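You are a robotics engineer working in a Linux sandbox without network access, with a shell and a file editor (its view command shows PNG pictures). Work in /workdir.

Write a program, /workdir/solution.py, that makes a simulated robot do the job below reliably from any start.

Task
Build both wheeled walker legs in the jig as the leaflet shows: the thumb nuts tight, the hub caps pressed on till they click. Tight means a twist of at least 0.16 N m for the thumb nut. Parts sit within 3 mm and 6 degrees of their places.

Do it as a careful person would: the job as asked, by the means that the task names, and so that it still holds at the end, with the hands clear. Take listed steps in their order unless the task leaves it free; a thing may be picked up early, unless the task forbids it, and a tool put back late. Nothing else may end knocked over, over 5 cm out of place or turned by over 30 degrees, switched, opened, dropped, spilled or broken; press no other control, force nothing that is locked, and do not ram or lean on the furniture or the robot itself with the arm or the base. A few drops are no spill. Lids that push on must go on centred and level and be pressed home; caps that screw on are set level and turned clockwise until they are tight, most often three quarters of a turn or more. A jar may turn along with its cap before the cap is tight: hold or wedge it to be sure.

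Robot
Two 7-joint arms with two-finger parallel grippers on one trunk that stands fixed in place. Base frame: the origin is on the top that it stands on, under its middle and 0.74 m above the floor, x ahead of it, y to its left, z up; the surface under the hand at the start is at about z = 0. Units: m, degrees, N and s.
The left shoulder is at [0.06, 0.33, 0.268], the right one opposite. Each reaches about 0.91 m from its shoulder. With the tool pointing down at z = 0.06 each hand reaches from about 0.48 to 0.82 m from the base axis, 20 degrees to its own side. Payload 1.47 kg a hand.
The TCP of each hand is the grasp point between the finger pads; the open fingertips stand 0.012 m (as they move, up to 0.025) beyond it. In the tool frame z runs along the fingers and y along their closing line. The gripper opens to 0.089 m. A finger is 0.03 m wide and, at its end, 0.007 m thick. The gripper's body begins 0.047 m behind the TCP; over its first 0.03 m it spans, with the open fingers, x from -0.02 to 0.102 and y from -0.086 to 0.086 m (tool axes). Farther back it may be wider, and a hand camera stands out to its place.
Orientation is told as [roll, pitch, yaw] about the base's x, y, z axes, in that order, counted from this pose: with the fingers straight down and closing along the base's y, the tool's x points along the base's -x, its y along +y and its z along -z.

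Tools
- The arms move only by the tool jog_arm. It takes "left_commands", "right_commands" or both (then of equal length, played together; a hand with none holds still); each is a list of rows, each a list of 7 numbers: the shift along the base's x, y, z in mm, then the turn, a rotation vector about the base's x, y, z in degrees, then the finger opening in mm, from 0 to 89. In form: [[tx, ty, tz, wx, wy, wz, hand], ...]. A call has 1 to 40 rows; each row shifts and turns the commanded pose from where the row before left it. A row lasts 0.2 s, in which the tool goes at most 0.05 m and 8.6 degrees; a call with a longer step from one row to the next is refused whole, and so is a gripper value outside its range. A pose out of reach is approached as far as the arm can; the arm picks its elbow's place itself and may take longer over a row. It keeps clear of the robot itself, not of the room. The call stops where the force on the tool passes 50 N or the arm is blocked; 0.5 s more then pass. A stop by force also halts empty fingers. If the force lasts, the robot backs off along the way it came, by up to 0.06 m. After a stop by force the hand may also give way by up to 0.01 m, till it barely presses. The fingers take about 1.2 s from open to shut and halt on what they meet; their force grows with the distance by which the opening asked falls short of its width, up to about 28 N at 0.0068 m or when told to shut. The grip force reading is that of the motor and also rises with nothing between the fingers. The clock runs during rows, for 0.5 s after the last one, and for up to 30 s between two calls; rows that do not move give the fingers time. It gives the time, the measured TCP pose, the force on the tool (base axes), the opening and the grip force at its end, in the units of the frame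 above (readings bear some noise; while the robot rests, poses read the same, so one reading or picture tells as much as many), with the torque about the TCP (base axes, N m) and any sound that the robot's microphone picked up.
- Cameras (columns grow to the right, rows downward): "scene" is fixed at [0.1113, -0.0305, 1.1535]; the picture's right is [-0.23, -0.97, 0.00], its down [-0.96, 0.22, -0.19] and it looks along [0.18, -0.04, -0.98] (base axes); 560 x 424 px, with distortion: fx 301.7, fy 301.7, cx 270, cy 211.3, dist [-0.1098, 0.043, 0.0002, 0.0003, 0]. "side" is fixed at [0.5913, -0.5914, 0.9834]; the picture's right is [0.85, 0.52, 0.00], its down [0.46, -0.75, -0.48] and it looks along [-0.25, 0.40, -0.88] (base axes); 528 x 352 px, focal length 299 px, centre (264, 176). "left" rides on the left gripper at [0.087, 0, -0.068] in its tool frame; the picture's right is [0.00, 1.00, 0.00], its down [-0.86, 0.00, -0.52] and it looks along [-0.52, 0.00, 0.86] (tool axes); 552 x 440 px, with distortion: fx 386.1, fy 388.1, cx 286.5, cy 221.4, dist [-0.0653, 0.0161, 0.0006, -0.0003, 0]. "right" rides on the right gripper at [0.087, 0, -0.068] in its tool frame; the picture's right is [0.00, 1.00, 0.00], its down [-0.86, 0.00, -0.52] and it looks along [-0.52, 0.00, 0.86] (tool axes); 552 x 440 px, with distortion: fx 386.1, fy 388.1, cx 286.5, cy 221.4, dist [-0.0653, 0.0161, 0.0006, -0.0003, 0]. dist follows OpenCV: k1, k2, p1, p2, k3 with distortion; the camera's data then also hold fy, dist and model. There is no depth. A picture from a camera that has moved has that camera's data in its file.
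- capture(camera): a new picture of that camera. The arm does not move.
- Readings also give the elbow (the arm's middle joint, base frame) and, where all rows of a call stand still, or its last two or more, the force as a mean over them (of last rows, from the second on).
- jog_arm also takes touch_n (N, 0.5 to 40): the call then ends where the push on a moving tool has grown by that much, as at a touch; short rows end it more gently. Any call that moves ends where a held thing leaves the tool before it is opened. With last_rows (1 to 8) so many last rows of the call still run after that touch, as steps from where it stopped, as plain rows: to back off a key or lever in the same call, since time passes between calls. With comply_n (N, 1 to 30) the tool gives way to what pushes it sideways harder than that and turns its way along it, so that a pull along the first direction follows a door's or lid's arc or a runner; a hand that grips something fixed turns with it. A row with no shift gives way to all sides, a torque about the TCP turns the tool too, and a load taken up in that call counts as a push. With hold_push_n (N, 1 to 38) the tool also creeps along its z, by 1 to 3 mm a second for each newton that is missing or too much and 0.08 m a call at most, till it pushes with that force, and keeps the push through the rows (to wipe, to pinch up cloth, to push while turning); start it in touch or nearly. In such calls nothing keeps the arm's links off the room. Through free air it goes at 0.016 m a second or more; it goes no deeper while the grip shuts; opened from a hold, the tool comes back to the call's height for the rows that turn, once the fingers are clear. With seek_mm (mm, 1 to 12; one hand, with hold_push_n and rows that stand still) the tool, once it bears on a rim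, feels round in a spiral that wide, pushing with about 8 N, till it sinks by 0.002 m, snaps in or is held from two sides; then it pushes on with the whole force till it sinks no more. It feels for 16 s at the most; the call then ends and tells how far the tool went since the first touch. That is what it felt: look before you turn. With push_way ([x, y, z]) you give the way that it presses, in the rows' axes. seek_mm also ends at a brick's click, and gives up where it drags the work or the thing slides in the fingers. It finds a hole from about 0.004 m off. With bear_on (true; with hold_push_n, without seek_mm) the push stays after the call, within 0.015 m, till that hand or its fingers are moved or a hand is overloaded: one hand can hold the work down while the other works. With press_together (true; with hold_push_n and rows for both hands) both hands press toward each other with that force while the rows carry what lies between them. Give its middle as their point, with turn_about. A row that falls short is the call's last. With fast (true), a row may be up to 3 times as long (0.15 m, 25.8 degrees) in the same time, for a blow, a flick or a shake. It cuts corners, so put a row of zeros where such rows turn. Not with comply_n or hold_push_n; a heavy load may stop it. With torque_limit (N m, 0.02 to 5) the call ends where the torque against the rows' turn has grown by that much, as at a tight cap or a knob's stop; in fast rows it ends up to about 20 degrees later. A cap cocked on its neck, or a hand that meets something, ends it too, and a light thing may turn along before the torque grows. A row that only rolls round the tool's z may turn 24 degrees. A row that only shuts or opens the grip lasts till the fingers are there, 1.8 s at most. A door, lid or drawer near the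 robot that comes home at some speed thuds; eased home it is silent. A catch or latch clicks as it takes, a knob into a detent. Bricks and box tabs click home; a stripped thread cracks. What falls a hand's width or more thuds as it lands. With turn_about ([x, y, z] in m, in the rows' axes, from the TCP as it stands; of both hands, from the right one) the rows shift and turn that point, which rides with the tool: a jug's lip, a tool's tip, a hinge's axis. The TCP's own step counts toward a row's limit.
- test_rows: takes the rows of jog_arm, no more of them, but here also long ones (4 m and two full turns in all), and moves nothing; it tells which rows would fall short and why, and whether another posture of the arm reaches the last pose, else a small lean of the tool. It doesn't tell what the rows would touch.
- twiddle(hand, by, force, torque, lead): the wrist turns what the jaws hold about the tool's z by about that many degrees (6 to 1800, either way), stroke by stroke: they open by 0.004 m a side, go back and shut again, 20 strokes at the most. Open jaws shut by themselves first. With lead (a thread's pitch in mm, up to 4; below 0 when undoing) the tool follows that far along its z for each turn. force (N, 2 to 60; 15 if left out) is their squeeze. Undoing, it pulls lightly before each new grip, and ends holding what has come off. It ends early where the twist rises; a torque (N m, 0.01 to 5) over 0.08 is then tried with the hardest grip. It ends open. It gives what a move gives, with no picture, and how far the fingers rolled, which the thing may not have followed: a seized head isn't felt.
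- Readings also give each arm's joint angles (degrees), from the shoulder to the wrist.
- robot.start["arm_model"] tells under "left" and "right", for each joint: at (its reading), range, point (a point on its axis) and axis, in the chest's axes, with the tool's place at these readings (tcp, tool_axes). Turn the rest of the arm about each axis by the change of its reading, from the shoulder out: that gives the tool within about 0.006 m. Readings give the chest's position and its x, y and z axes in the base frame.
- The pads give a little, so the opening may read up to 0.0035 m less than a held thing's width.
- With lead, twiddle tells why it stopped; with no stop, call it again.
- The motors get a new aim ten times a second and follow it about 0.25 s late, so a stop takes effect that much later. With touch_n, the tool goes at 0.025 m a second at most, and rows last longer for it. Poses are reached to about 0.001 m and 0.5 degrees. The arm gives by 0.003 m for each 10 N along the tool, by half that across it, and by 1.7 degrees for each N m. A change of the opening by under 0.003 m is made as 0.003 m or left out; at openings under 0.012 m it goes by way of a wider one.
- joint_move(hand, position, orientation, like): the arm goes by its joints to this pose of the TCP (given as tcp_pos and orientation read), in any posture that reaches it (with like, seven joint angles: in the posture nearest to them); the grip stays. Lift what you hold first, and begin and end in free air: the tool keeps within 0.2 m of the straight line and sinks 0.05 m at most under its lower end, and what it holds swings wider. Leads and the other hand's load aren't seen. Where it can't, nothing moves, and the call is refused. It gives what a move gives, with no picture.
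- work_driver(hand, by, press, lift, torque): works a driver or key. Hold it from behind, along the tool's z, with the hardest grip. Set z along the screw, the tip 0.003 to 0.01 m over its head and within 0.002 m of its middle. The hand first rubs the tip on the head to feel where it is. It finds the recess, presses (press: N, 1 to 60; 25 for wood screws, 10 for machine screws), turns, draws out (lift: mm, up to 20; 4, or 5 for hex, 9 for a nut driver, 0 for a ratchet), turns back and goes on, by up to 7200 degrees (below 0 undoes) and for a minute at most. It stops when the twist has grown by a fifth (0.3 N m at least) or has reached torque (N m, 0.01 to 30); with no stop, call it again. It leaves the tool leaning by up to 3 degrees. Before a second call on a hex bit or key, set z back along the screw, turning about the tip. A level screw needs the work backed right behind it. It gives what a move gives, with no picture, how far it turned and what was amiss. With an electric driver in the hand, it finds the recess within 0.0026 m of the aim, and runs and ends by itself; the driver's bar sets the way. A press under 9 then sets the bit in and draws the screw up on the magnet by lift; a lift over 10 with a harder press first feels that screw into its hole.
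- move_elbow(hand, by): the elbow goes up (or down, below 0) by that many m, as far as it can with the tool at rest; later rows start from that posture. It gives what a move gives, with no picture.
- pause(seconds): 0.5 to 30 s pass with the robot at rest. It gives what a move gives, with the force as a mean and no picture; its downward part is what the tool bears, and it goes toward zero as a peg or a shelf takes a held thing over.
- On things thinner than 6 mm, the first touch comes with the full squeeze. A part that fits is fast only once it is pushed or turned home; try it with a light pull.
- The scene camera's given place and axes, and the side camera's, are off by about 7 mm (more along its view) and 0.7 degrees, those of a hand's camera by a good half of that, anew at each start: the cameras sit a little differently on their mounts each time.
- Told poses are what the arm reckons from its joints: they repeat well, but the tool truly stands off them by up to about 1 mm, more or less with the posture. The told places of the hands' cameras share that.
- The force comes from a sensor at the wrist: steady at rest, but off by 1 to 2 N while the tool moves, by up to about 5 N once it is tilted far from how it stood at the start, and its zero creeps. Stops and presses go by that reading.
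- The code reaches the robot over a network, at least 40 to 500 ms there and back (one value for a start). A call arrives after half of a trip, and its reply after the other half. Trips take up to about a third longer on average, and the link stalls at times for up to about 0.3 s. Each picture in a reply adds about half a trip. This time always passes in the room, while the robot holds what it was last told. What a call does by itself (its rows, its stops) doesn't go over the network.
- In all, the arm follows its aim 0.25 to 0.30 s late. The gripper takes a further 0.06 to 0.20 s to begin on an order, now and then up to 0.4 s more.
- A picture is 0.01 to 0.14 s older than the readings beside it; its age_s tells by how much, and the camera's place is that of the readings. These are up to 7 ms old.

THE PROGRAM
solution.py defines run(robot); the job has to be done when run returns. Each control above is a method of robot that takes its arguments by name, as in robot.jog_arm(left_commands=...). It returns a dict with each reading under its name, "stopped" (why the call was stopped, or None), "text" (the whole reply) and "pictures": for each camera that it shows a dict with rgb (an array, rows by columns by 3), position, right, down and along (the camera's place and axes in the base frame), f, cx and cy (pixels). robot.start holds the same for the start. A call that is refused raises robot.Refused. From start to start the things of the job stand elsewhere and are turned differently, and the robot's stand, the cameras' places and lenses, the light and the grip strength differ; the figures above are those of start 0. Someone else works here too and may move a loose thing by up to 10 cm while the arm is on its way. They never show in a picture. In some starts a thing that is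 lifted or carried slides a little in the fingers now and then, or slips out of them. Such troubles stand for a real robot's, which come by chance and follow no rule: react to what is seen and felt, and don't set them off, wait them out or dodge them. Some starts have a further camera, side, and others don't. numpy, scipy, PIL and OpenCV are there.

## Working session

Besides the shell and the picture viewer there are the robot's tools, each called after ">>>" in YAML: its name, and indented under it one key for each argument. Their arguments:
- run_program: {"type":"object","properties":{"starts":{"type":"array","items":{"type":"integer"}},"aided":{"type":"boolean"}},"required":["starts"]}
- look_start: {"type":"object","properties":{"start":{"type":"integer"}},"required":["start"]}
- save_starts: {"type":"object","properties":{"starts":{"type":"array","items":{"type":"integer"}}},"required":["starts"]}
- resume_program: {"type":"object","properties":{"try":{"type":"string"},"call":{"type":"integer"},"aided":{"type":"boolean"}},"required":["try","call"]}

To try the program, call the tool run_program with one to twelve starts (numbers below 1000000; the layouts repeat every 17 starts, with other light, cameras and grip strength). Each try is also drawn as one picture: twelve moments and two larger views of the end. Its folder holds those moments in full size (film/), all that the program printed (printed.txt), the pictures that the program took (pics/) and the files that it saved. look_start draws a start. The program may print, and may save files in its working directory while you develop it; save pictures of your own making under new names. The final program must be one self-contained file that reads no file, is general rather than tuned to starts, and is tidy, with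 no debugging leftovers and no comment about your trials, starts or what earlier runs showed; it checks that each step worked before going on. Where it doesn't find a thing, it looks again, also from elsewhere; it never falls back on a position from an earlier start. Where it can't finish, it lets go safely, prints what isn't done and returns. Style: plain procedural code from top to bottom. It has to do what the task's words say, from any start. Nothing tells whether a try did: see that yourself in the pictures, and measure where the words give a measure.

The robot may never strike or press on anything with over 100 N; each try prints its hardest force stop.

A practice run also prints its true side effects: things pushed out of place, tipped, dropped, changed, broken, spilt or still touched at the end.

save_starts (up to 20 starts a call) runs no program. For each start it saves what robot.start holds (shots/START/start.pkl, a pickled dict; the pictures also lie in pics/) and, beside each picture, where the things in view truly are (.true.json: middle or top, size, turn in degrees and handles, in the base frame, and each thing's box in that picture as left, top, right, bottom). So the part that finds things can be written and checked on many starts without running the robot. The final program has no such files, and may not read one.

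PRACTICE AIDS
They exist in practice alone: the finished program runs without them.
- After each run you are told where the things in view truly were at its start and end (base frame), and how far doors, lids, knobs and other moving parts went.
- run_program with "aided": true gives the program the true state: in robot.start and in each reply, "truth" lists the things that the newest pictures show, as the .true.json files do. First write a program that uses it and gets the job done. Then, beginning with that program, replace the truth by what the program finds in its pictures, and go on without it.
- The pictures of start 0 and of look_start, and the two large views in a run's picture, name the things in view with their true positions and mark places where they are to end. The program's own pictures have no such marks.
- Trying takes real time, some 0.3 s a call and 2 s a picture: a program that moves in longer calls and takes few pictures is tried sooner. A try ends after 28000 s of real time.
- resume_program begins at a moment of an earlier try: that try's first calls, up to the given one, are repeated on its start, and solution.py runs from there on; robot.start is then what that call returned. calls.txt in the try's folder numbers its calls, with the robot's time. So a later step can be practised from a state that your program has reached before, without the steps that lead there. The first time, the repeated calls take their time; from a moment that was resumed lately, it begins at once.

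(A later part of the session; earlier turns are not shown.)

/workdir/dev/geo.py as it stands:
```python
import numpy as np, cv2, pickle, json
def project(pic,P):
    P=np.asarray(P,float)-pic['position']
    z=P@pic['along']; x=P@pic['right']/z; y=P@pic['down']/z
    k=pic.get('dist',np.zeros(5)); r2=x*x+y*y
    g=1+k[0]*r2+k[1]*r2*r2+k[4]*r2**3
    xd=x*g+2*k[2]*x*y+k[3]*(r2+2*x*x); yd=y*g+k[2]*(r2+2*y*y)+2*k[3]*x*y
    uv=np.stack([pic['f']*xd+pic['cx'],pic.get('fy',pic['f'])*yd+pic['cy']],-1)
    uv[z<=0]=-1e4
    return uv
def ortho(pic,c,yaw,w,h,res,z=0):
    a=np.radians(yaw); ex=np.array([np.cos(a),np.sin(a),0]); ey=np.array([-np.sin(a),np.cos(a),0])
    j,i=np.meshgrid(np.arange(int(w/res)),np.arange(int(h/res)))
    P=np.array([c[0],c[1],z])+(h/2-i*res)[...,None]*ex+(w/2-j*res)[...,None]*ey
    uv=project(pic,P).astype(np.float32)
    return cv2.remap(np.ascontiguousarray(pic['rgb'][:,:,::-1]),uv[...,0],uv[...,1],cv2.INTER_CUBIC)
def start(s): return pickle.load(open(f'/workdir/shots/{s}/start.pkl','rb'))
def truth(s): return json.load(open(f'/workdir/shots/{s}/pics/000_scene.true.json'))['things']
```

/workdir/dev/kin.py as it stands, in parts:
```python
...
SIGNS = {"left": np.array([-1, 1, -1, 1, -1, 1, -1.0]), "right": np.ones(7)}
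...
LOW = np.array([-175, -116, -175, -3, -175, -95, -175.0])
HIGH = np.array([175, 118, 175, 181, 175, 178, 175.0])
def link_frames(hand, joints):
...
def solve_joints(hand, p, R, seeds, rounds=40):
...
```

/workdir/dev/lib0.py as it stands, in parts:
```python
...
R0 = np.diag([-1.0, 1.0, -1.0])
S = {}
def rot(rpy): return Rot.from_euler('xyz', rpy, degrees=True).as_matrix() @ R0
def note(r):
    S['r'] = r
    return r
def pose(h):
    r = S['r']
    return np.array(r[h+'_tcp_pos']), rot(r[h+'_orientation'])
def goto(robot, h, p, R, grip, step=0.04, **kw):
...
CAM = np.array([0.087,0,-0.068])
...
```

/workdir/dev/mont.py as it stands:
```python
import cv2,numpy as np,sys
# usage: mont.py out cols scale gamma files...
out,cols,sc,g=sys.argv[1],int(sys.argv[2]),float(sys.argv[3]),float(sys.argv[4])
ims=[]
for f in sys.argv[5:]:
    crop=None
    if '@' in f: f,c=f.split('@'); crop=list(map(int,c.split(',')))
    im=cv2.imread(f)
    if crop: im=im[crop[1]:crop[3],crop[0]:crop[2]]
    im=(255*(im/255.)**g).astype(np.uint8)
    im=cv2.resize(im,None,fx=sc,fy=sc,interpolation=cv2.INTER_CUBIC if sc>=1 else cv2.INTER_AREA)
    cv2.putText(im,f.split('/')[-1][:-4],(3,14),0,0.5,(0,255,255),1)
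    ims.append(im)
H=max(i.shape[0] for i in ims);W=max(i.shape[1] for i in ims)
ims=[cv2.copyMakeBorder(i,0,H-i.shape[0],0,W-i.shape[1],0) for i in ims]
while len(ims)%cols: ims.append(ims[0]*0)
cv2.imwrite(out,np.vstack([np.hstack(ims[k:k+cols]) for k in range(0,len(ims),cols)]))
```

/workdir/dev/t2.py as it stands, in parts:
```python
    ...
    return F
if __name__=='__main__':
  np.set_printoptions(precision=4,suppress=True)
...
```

View /workdir/pics/a.png

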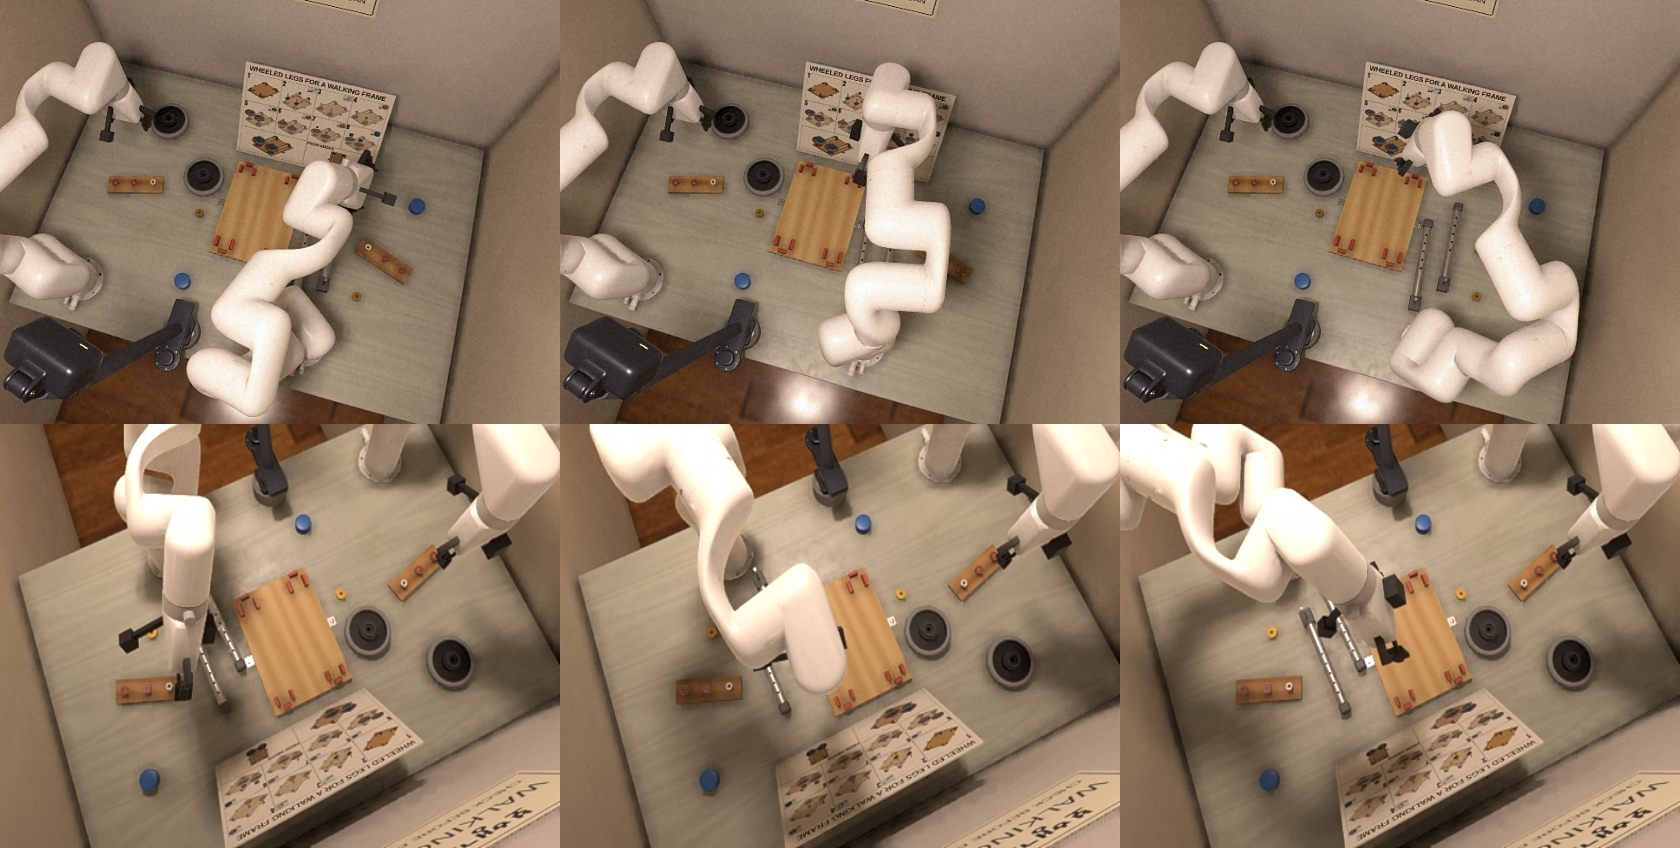

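```bash
cd /workdir; cat > dev/t3.py <<'EOF'
from geo import *
from kin import *
import glob
np.set_printoptions(precision=3,suppress=True)
V=[]
for cam in ('scene','side'):
    D=[pickle.load(open(f,'rb')) for f in sorted(glob.glob(f'/workdir/runs/004_start2/v*_{cam}.pkl'))]
    I=np.array([cv2.GaussianBlur(d[0]['rgb'],(3,3),0) for d in D]).astype(np.float32)
    b=I.sum(3); o=np.argsort(b,0)
    bg=np.take_along_axis(I,o[5][None,...,None],0)[0]
    for d,im in zip(D,I):
        l=np.log(im+8)-np.log(bg+8)
        br=l.mean(2); ch=np.abs(l-br[...,None]).max(2)
        white=(im.min(2)>120)&(im[...,0]>im[...,1]*1.06)&(im[...,0]<im[...,2]*1.35)
        dark=(im.max(2)<65)&(br<-0.4)
        m=((br>0.28)|white|dark|(ch>0.035)).astype(np.uint8)
        m=cv2.morphologyEx(cv2.morphologyEx(m,cv2.MORPH_OPEN,np.ones((2,2))),cv2.MORPH_CLOSE,np.ones((5,5)))
        V.append((d[0],d[2],m))
cv2.imwrite('/workdir/pics/b.png',np.hstack([V[2][2]*255,cv2.resize(V[23][2]*255,(560,424))]))
g=np.arange(-0.2,0.2001,0.005)
G=np.stack(np.meshgrid(g,g,g,indexing='ij'),-1).reshape(-1,3)
cent={0:[0,0,-0.08],1:[0,0,0.1],2:[0,0,-0.03],3:[0,0,0.1],4:[0,0,-0.1],5:[0,0,0],7:[0,0,-0.1]}
out=[];H={}
for i,c in cent.items():
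    bad=np.zeros(len(G));n=np.zeros(len(G))
    for pic,q,m in V:
        P,Rs=link_frames('right',q)
        uv=project(pic,(G+c)@Rs[0,i].T+P[0,i]).round().astype(int)
        ok=(uv[:,0]>=0)&(uv[:,0]<m.shape[1])&(uv[:,1]>=0)&(uv[:,1]<m.shape[0])
        n+=ok; bad[ok]+=m[uv[ok,1],uv[ok,0]]==0
    f=(bad/np.maximum(n,1)).reshape(81,81,81); f[(n<10).reshape(81,81,81)]=1
    H[i]=(f,c)
    col=[]
    for ax,(a,b_) in ((1,(0,2)),(0,(1,2))):
        im=np.clip(1-f.min(ax)/0.25,0,1).T[::-1]
        im=cv2.cvtColor(cv2.resize((im*200).astype(np.uint8),None,fx=3.3,fy=3.3,interpolation=cv2.INTER_NEAREST),cv2.COLOR_GRAY2BGR)
        for v in np.arange(-0.3,0.31,0.05):
            cc=(0,0,255) if abs(v)<1e-6 else (0,120,0)
            x=int(((v-c[a])+0.2025)/0.005*3.3); cv2.line(im,(x,0),(x,300),cc,1)
            y=int((0.2025-(v-c[b_]))/0.005*3.3); cv2.line(im,(0,y),(300,y),cc,1)
        cv2.putText(im,f'{i} '+'xyz'[a]+'z',(3,14),0,0.5,(0,255,255),1)
        col.append(im)
    out.append(np.vstack(col))
cv2.imwrite('/workdir/pics/a.png',np.hstack(out))
pickle.dump((H,V),open('/workdir/dev/hull.pkl','wb'))
EOF
cd dev; python3 t3.py
```

```text
(no output)
```

View /workdir/pics/a.png

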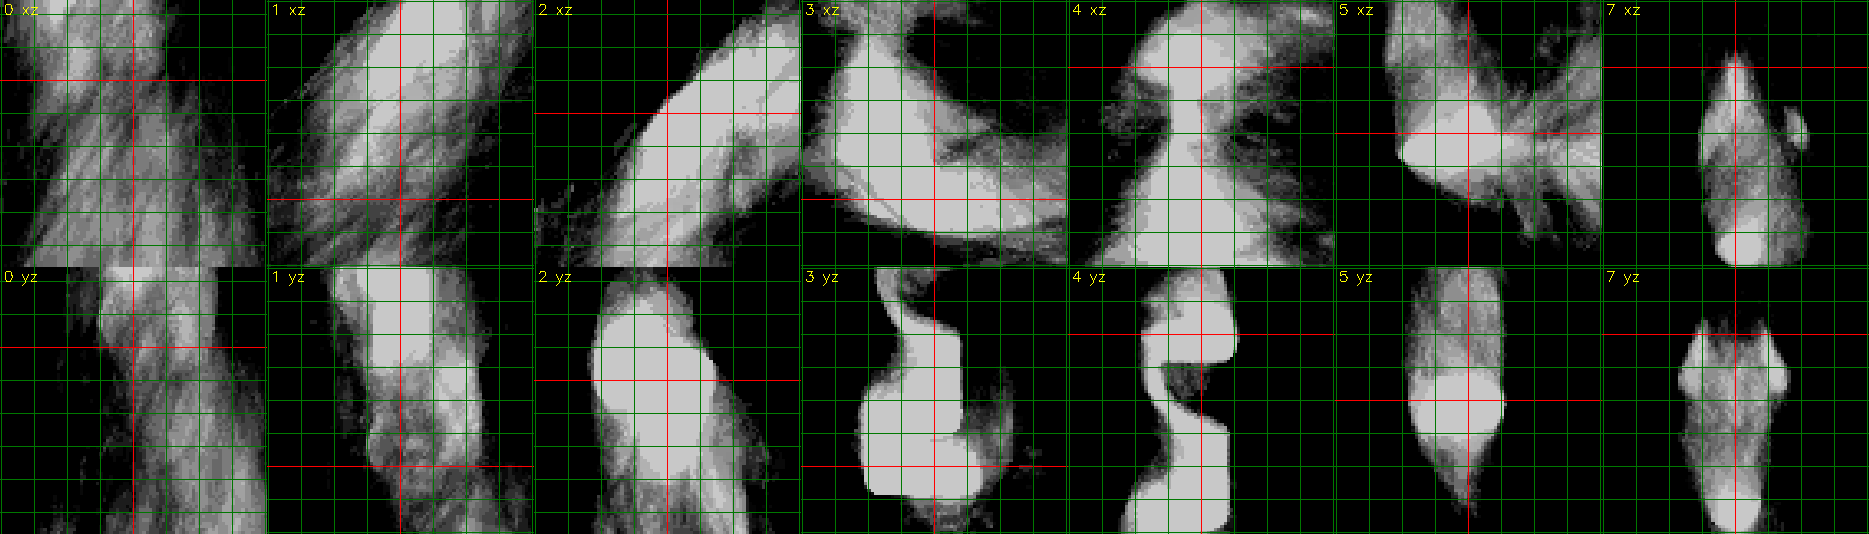

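```bash
cd /workdir; cat >> dev/kin.py <<'EOF'
# link, one end, other end, radius
CAPSULES = [
    (0, (0, 0, -0.21), (0, 0, -0.06), 0.064), (0, (0, -0.012, 0), (0, 0.0, 0), 0.06),
    (1, (0, 0.078, 0), (0, 0.072, 0.13), 0.054), (1, (0, 0, 0.13), (0, 0, 0.23), 0.056),
    (2, (0, 0, -0.06), (0.0525, 0.025, 0), 0.054),
    (3, (0, 0.025, 0), (0, -0.074, 0), 0.052), (3, (0, -0.074, 0), (-0.0775, -0.068, 0.085), 0.05),
    (3, (-0.0775, 0, 0.085), (-0.0775, 0, 0.18), 0.05),
    (4, (0, -0.02, -0.14), (0, -0.062, -0.07), 0.034), (4, (0, -0.062, -0.07), (0, -0.06, 0), 0.034),
    (5, (0, -0.05, 0), (0, 0.018, 0), 0.046), (5, (0, 0.01, 0), (-0.076, 0, -0.015), 0.046),
    (5, (-0.076, 0, -0.015), (-0.076, 0, 0.11), 0.046),
    (7, (0, -0.025, -0.1), (0, 0.025, -0.1), 0.044), (7, (0, -0.062, -0.06), (0, 0.062, -0.06), 0.028),
    (7, (0.06, 0, -0.11), (0.092, 0, -0.085), 0.028),
]
POLE = [((0, 0, 0), (0, 0, 0.05), 0.05), ((0.02, 0, 0.1), (0.02, 0, 0.24), 0.035), ((0.0, 0, 0.24), (-0.13, 0, 0.72), 0.03), ((-0.11, -0.035, 0.8), (-0.11, 0.035, 0.8), 0.05)]
def chain(a, b, r, gap=0.02):
    a, b = np.array(a, float), np.array(b, float)
    return [(*(a + (b - a) * t), r) for t in np.linspace(0, 1, 2 + int(np.linalg.norm(b - a) / gap))]
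BALLS = np.array([(link, *ball) for link, a, b, r in CAPSULES for ball in chain(a, b, r, 0.03)])
def arm_balls(P, Rs):
    link = BALLS[:, 0].astype(int)
    return P[:, link] + np.einsum("nbij,bj->nbi", Rs[:, link], BALLS[:, 1:4])
EOF
cat > dev/t4.py <<'EOF'
from geo import *
from kin import *
def draw(pic,qs,sc=1.5):
    im=cv2.resize(pic['rgb'][:,:,::-1],None,fx=sc,fy=sc,interpolation=cv2.INTER_CUBIC)
    sets=[np.array([b for a in POLE for b in chain(*a)])]
    for h,q in qs.items():
        sets.append(np.c_[arm_balls(*link_frames(h,q))[0],BALLS[:,4]])
    u=np.random.default_rng(0).normal(size=(300,3)); u/=np.linalg.norm(u,axis=1)[:,None]
    for B in sets:
        m=np.zeros(im.shape[:2],np.uint8)
        for b in B:
            P=b[:3]+u*b[3]
            d=(P-pic['position']); d/=np.linalg.norm(d,axis=1)[:,None]
            if (d@pic['along']).min()<0.5: continue
            cv2.fillConvexPoly(m,cv2.convexHull((project(pic,P)*sc).astype(np.int32)),1)
        cv2.drawContours(im,cv2.findContours(m,cv2.RETR_LIST,cv2.CHAIN_APPROX_NONE)[0],-1,(255,0,0),1)
    return cv2.resize(im,(640,480))
ims=[]
for f in ('v01_scene','v02_scene','v00_side'):
    pic,ql,qr=pickle.load(open(f'/workdir/runs/004_start2/{f}.pkl','rb')); ims.append(draw(pic,{'left':ql,'right':qr}))
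for s,c in ((0,'side'),(6,'scene'),(13,'scene'),(10,'scene'),(10,'side'),(5,'side')):
    st=start(s); ims.append(draw(st['pictures'][c],{h:st[h+'_joint angles'] for h in ('left','right')}))
cv2.imwrite('/workdir/pics/a.png',np.vstack([np.hstack(ims[k:k+3]) for k in (0,3,6)]))
EOF
cd dev; python3 t4.py
```

```text
(no output)
```

View /workdir/pics/a.png

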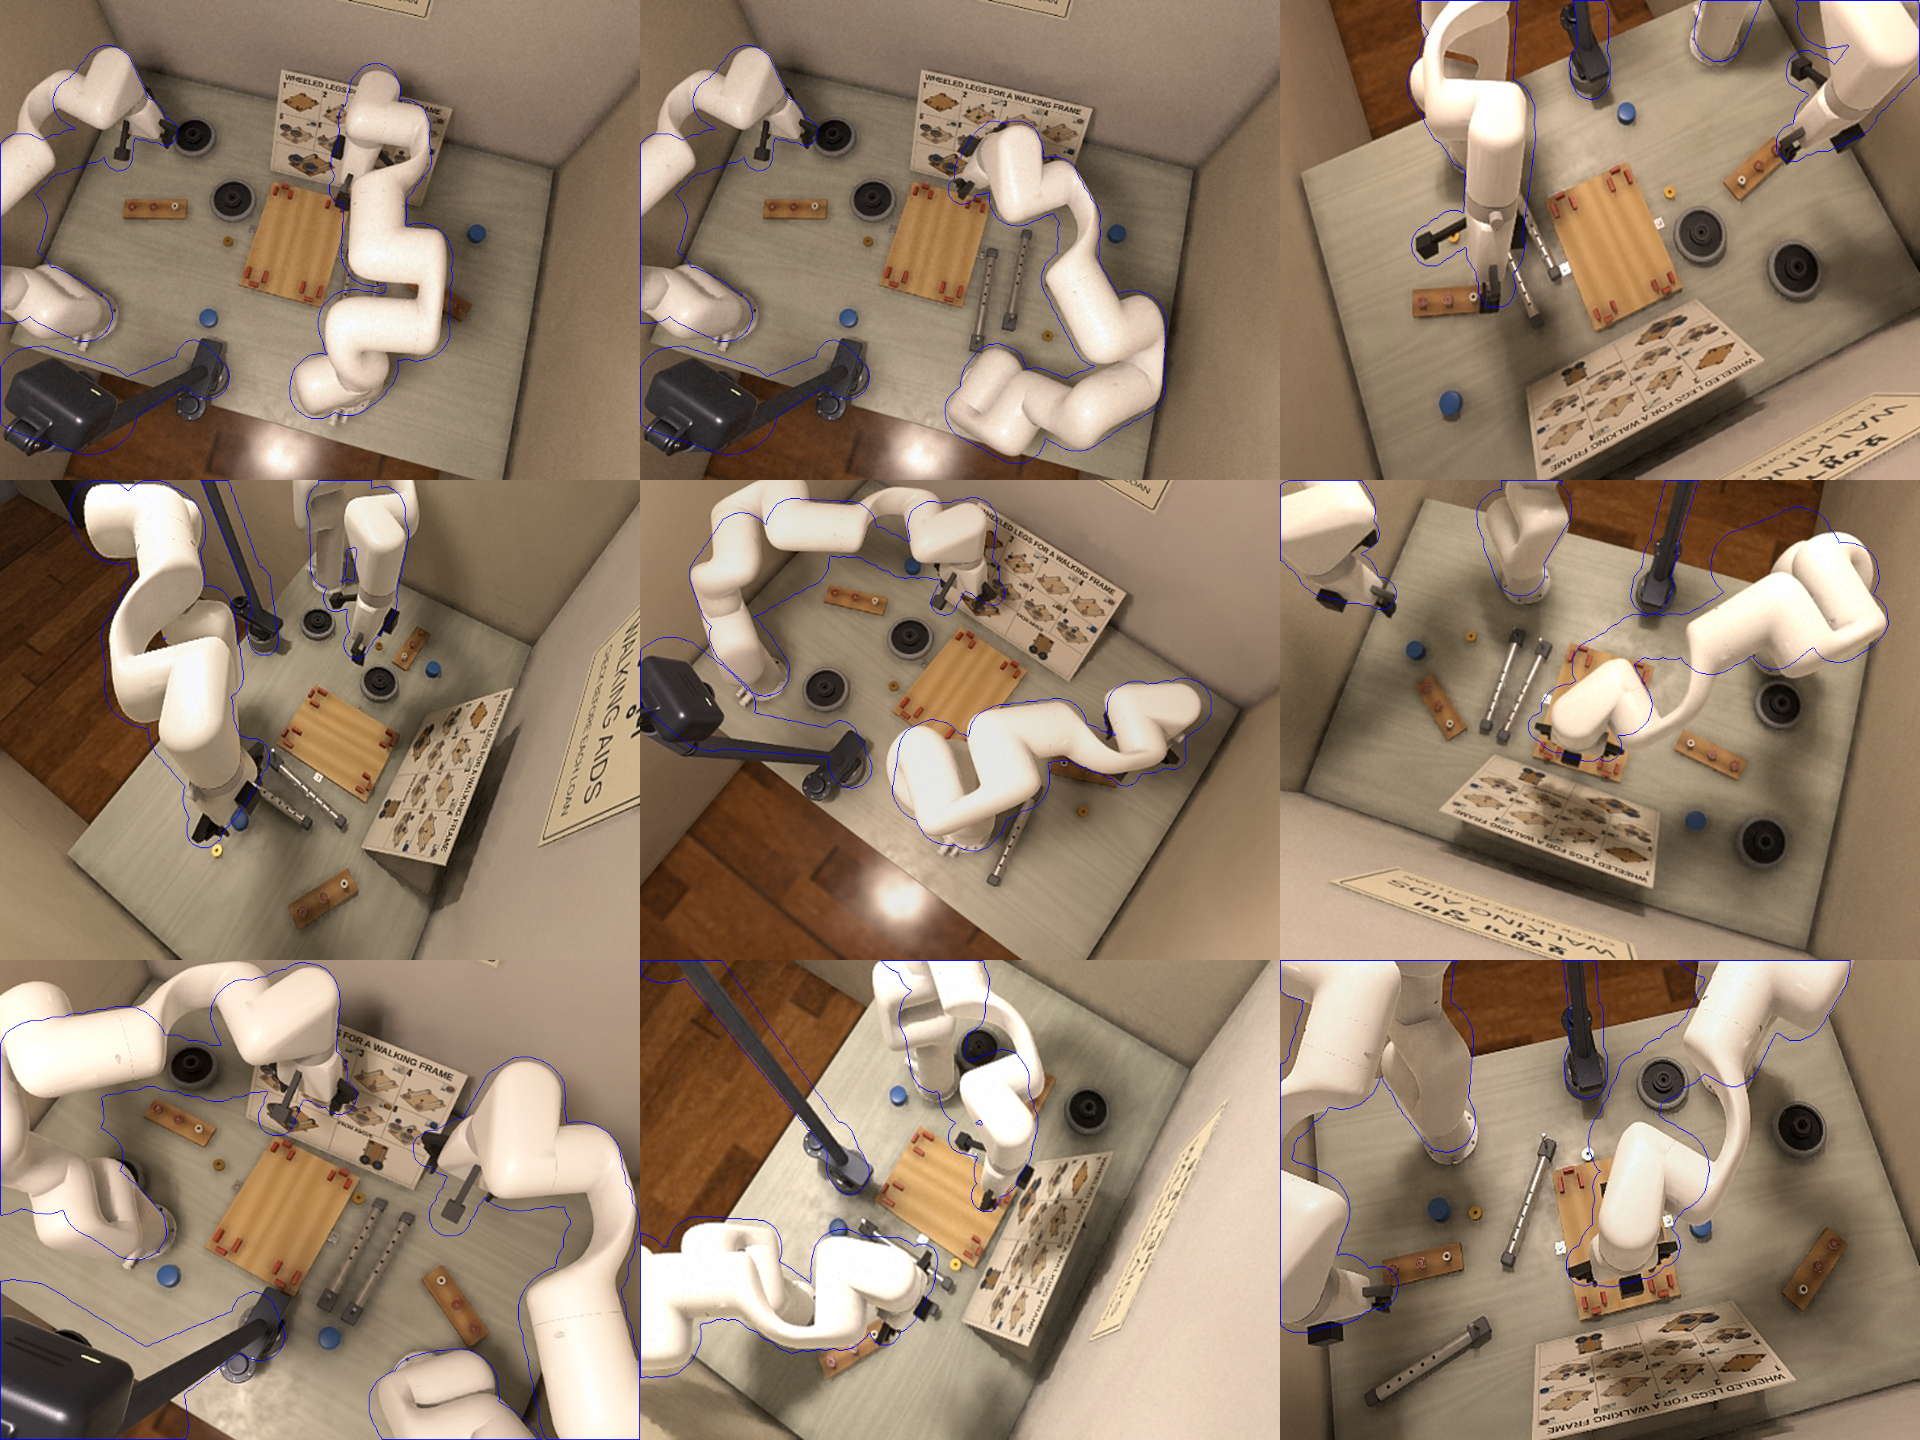

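```bash
cd /workdir; python3 - <<'EOF'
s=open('dev/kin.py').read()
s=s.replace("def arm_balls(P, Rs):","def arm_balls(hand, P, Rs):").replace("Rs[:, link], BALLS[:, 1:4])","Rs[:, link], BALLS[:, 1:4] * [1, SIGNS[hand][0], 1])")
s=s.replace("(7, (0.06, 0, -0.11), (0.092, 0, -0.085), 0.028),","(7, (0.06, 0, -0.11), (0.092, 0, -0.085), 0.028), (7, (-0.045, 0, -0.125), (-0.045, 0, -0.095), 0.032),")
open('dev/kin.py','w').write(s)
EOF
cd dev; python3 -c "
from kin import *
for q in ([27.4,-16.8,-10.4,162.1,-34.4,17.6,-130.9],[19.0,-11.3,-5.9,162.7,-52.0,7.9,-116.5],[30.5,-8.8,16.9,154.9,-56.3,22.9,-81.2]):
    B=arm_balls('left',*link_frames('left',q))[0]; print((B[:,1]+BALLS[:,4]).max())
"; cd ..
cat dev/lib0.py dev/kin.py > solution.py; cat >> solution.py <<'EOF'
def rpy(R): return [float(v) for v in Rot.from_matrix(R@R0).as_euler('xyz',degrees=True)]
def run(robot):
    note(robot.start)
    np.set_printoptions(suppress=True,linewidth=200)
    goto(robot,'left',[0.5,0.25,0.35],rot([0,0,0]),89)
    n=[0]
    def view(t,dist,elev,yaw,name,grip=89):
        R=rot([0,elev-58.9,yaw]); along=R@np.array([-0.517,0,0.856])
        p=np.array(t)-along*dist-R@CAM
        q0=np.array(S['r']['right_joint angles'])
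        q,ok=solve_joints('right',p,R,np.vstack([q0,np.random.default_rng(0).uniform(LOW,HIGH,(150,7))]))
        P,Rs=link_frames('right',q); B=arm_balls('right',P,Rs)
        ok&=((B[...,1]-BALLS[:,4]).min(1)>-0.66)&(np.abs(q[:,::2]).max(1)<170)&(P[:,3,2]>0.4)
        if not ok.any(): print('none',name); return
        q=q[ok]; q=q[np.argmin(np.abs(q-q0)[:,:6].sum(1))]
        try: note(robot.joint_move(hand='right',position=p.tolist(),orientation=rpy(R),like=q.tolist()))
        except robot.Refused as e: print('ref',name,e); return
        r=note(robot.jog_arm(right_commands=[[0,0,0,0,0,0,grip]]*2))
        pic=robot.capture(camera='right')['pictures']['right']
        pickle.dump((pic,r),open('%s_%02d.pkl'%(name,n[0]),'wb')); n[0]+=1
        cv2.imwrite('%s_%02d.png'%(name,n[0]-1),pic['rgb'][:,:,::-1])
    for e,y in ((70,0),(59,60),(59,120),(80,90),(59,-40)): view([0.39,-0.05,0.02],0.36,e,y,'jig')
    for e,y in ((59,0),(59,90),(85,45),(45,130)): view([0.27,-0.115,0.02],0.2,e,y,'jig')
    for e,y in ((59,0),(80,60)): view([0.51,-0.115,0.02],0.2,e,y,'jig')
    view([0.02,0,0.08],0.3,59,130,'pole'); view([0.02,0,0.08],0.3,35,110,'pole')
    for e,y in ((59,0),(59,90),(40,90)): view([0.285,-0.225,0.07],0.19,e,y,'leg')
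    view([0.4,-0.22,0.03],0.28,80,90,'leg'); view([0.5,-0.22,0.03],0.2,59,60,'leg')
    for e,y in ((59,0),(59,90),(85,60),(40,60)): view([0.398,0.141,0.02],0.22,e,y,'wheel')
    for e,y in ((59,0),(59,-70),(85,20),(40,0)): view([0.433,-0.40,0.024],0.17,e,y,'board')
    for e,y in ((59,0),(59,-60),(45,0)): view([0.548,-0.374,0.02],0.16,e,y,'cap')
    for e,y in ((59,60),(59,110),(45,80)): view([0.217,0.089,0.01],0.16,e,y,'nut')
    # finger length by touching the table
    goto(robot,'right',[0.2,0.0,0.2],pose('right')[1],89)
    goto(robot,'right',[0.55,-0.5,0.2],rot([0,0,0]),89)
    for g in (89,60,46,36,26,22,15,8,0):
        goto(robot,'right',[0.55,-0.5,0.032],rot([0,0,0]),g)
        note(robot.jog_arm(right_commands=[[0,0,0,0,0,0,g]]*3))
        r=note(robot.jog_arm(right_commands=[[0,0,-1,0,0,0,g]]*30,touch_n=3))
        print(g,r['stopped'],r['right_tcp_pos'],r['right_wrist_force'],r['right_gripper_width'])
        r=note(robot.pause(seconds=0.5))
        print('   ',r['right_tcp_pos'],r['right_wrist_force'])
        pic=robot.capture(camera='right')['pictures']['right']
        cv2.imwrite('grip%02d.png'%g,pic['rgb'][:,:,::-1])
EOF
```

```text
0.4771415229522864
0.46114819652310607
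0.41662269769571064
```

>>> run_program:
  starts: [1]
  aided: true

```text
start 1: the program ran to its end; ended at 252 s after 141 calls; force stops 0; side effects: none; picture: runs/005_start1/film.png
truly, at the start (base frame, m): walker leg middle [0.397, -0.22, 0.045], turned -88.0 degrees; spacer middle [0.443, 0.304, 0.026], turned -90.0 degrees; ball bearing middle [0.444, 0.362, 0.024], turned -90.0 degrees; walker wheel middle [0.206, 0.231, 0.018], turned -154.0 degrees; ball bearing middle [0.444, 0.42, 0.024], turned -90.0 degrees; walker leg middle [0.423, -0.298, 0.045], turned -87.0 degrees; spacer middle [0.435, -0.371, 0.026], turned -94.0 degrees; ball bearing middle [0.431, -0.429, 0.024], turned -94.0 degrees; walker wheel middle [0.398, 0.141, 0.018], turned -117.0 degrees; ball bearing middle [0.426, -0.487, 0.024], turned -94.0 degrees; thumb nut middle [0.217, 0.089, 0.006], turned 112.0 degrees; hub cap middle [0.677, 0.299, 0.013], turned 150.0 degrees; thumb nut middle [0.271, -0.474, 0.006], turned -174.0 degrees; hub cap middle [0.548, -0.374, 0.013], turned -5.0 degrees; walker leaflet middle [0.679, -0.06, 0.133], turned -90.0 degrees; right parts board middle [0.431, -0.429, 0.013], turned -94.0 degrees
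truly, at the end (base frame, m): walker leg middle [0.397, -0.22, 0.045], turned -88.0 degrees; spacer middle [0.443, 0.304, 0.026], turned -90.0 degrees; ball bearing middle [0.444, 0.362, 0.024], turned -90.0 degrees; walker wheel middle [0.206, 0.231, 0.018], turned -154.0 degrees; ball bearing middle [0.444, 0.42, 0.024], turned -90.0 degrees; walker leg middle [0.423, -0.298, 0.045], turned -87.0 degrees; spacer middle [0.435, -0.371, 0.026], turned -94.0 degrees; ball bearing middle [0.431, -0.429, 0.024], turned -94.0 degrees; walker wheel middle [0.398, 0.141, 0.018], turned -117.0 degrees; ball bearing middle [0.426, -0.487, 0.024], turned -94.0 degrees; thumb nut middle [0.217, 0.089, 0.006], turned 112.0 degrees; hub cap middle [0.677, 0.299, 0.013], turned 150.0 degrees; thumb nut middle [0.271, -0.474, 0.006], turned -174.0 degrees; hub cap middle [0.548, -0.374, 0.013], turned -5.0 degrees; right parts board middle [0.431, -0.429, 0.013], turned -94.0 degrees; left parts board middle [0.444, 0.362, 0.013], turned -90.0 degrees
none wheel
89 stopped in row 24 (right hand): the force on the tool changed by as much as was asked; the commanded pose now lies on the row's line, as far along as the tool got [0.5497, -0.4995, 0.0123] [0.2, 0.1, 0.4] 0.0888
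    [0.5498, -0.4996, 0.0123] [0.2, -0.2, -0.1]
60 stopped in row 13 (right hand): the force on the tool changed by as much as was asked; the commanded pose now lies on the row's line, as far along as the tool got [0.5499, -0.5, 0.0213] [0.1, -0.3, 0.3] 0.06
    [0.55, -0.5, 0.0213] [-0.1, -0.1, 0.0]
46 stopped in row 11 (right hand): the force on the tool changed by as much as was asked; the commanded pose now lies on the row's line, as far along as the tool got [0.55, -0.5003, 0.0235] [0.0, -0.1, 0.2] 0.0461
    [0.5501, -0.5003, 0.0235] [0.1, 0.0, -0.1]
36 stopped in row 10 (right hand): the force on the tool changed by as much as was asked; the commanded pose now lies on the row's line, as far along as the tool got [0.55, -0.4999, 0.0248] [-0.1, 0.1, 0.2] 0.036
    [0.55, -0.4999, 0.0248] [0.0, 0.0, -0.2]
26 stopped in row 9 (right hand): the force on the tool changed by as much as was asked; the commanded pose now lies on the row's line, as far along as the tool got [0.5497, -0.5004, 0.0253] [0.1, 0.1, 0.3] 0.0259
    [0.5498, -0.5004, 0.0253] [0.1, 0.1, 0.2]
22 stopped in row 9 (right hand): the force on the tool changed by as much as was asked; the commanded pose now lies on the row's line, as far along as the tool got [0.5501, -0.4996, 0.0254] [0.0, 0.1, 0.3] 0.0221
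    [0.5501, -0.4996, 0.0254] [0.2, 0.2, 0.1]
15 stopped in row 9 (right hand): the force on the tool changed by as much as was asked; the commanded pose now lies on the row's line, as far along as the tool got [0.55, -0.5002, 0.0256] [0.1, -0.1, 0.5] 0.0151
    [0.55, -0.5003, 0.0256] [0.1, 0.1, 0.2]
8 stopped in row 9 (right hand): the force on the tool changed by as much as was asked; the commanded pose now lies on the row's line, as far along as the tool got [0.5494, -0.4994, 0.0251] [-0.1, 0.2, 0.6] 0.0079
    [0.5495, -0.4994, 0.0251] [0.0, 0.1, 0.2]
0 stopped in row 9 (right hand): the force on the tool changed by as much as was asked; the commanded pose now lies on the row's line, as far along as the tool got [0.5507, -0.5005, 0.0244] [0.1, 0.1, 0.2] 0.0
    [0.5507, -0.5005, 0.0244] [0.1, 0.0, 0.1]
```

```bash
cd /workdir
ls runs/005_start1/*.pkl | xargs -n1 basename | tr '\n' ' '; cd runs/005_start1; python3 ../../dev/mont.py ../../pics/a.png 4 0.87 0.65 pole_*.png leg_*.png wheel_*.png nut_*.png grip22.png grip00.png grip46.png
```

```text
board_21.pkl board_22.pkl board_23.pkl board_24.pkl cap_25.pkl cap_26.pkl cap_27.pkl jig_00.pkl jig_01.pkl jig_02.pkl jig_03.pkl jig_04.pkl jig_05.pkl jig_06.pkl jig_07.pkl jig_08.pkl jig_09.pkl jig_10.pkl leg_13.pkl leg_14.pkl leg_15.pkl leg_16.pkl leg_17.pkl nut_28.pkl nut_29.pkl nut_30.pkl pole_11.pkl pole_12.pkl wheel_18.pkl wheel_19.pkl wheel_20.pkl 
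```

View /workdir/pics/a.png

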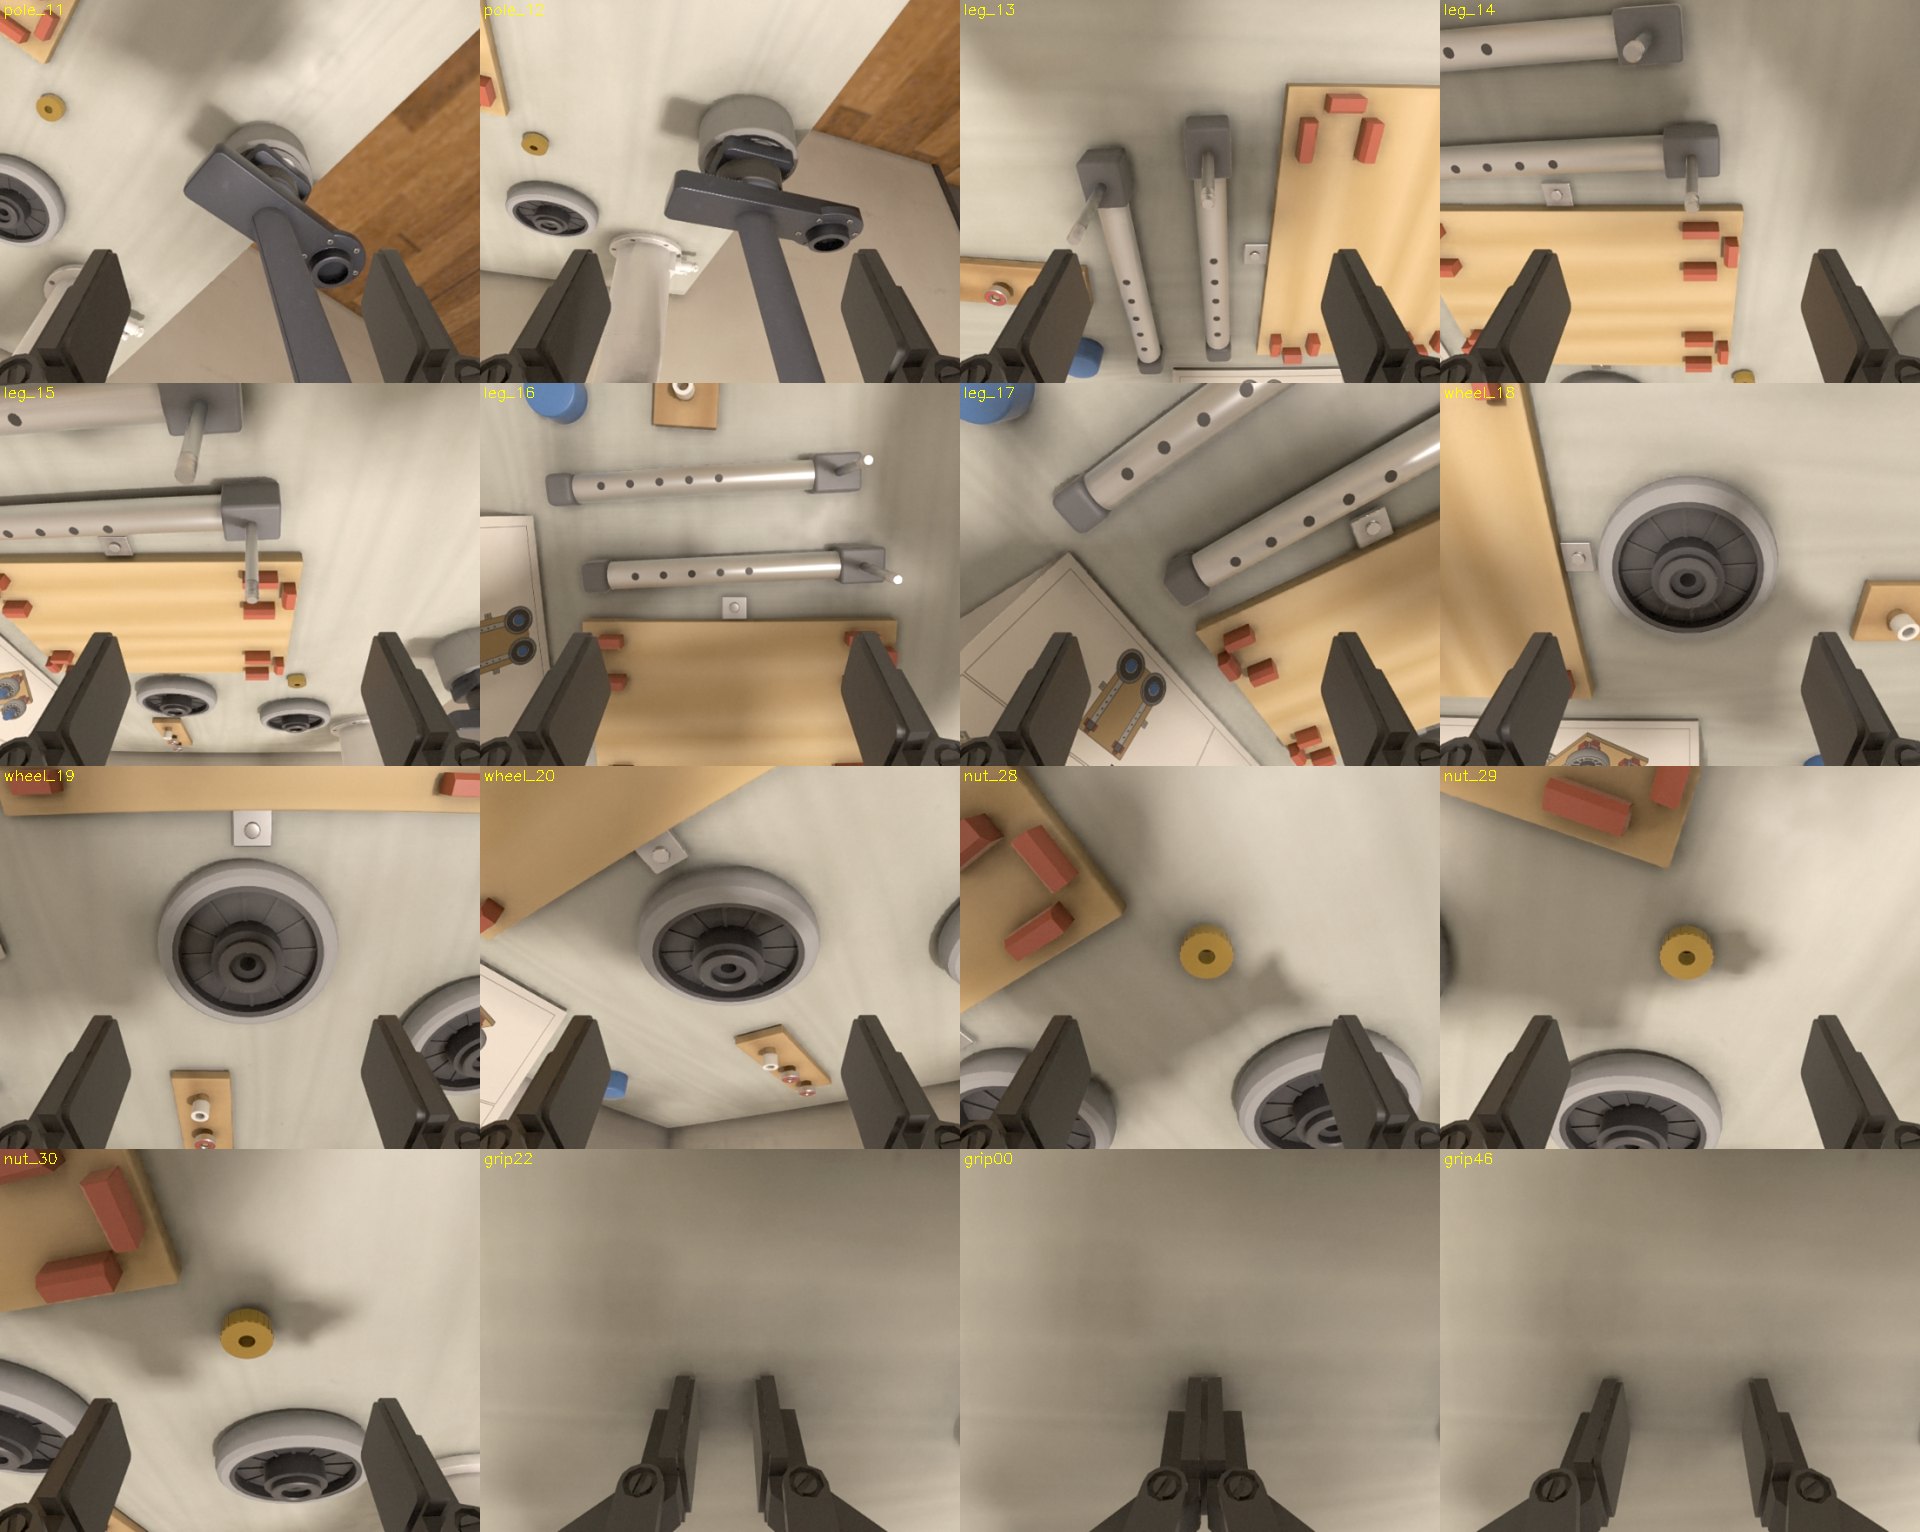

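```bash
cd /workdir; cat > dev/t5.py <<'EOF'
from geo import *
D='/workdir/runs/005_start1/'
def L(n): return pickle.load(open(D+n+'.pkl','rb'))[0]
def grid(pic,c,w,h,res,z,step=0.01):
    im=ortho(pic,c,0,w,h,res,z)
    for y in np.arange(np.ceil((c[1]-w/2)/step),np.floor((c[1]+w/2)/step)+1)*step:
        j=int(round((c[1]+w/2-y)/res)); cv2.line(im,(j,0),(j,12),(255,0,0),1); cv2.putText(im,'%d'%round(y*1000),(j-14,24),0,0.35,(255,0,0),1)
        for x in np.arange(np.ceil((c[0]-h/2)/step),np.floor((c[0]+h/2)/step)+1)*step:
            cv2.circle(im,(j,int(round((c[0]+h/2-x)/res))),1,(255,0,0),-1)
    for x in np.arange(np.ceil((c[0]-h/2)/step),np.floor((c[0]+h/2)/step)+1)*step:
        i=int(round((c[0]+h/2-x)/res)); cv2.line(im,(0,i),(12,i),(255,0,0),1); cv2.putText(im,'%d'%round(x*1000),(14,i+4),0,0.35,(255,0,0),1)
    return im
if __name__=='__main__':
    a=[grid(L(n),(0.265,-0.125),0.1,0.1,0.0002,0.012) for n in ('jig_05','jig_07','jig_06')]
    b=[grid(L(n),(0.51,-0.125),0.1,0.1,0.0002,0.012) for n in ('jig_09','jig_10')]+[grid(L('jig_03'),(0.39,-0.06),0.4,0.4,0.0008,0.012,0.04)]
    cv2.imwrite('/workdir/pics/a.png',np.vstack([np.hstack(a),np.hstack(b)]))
EOF
cd dev; python3 t5.py
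```

```text
(no output)
```

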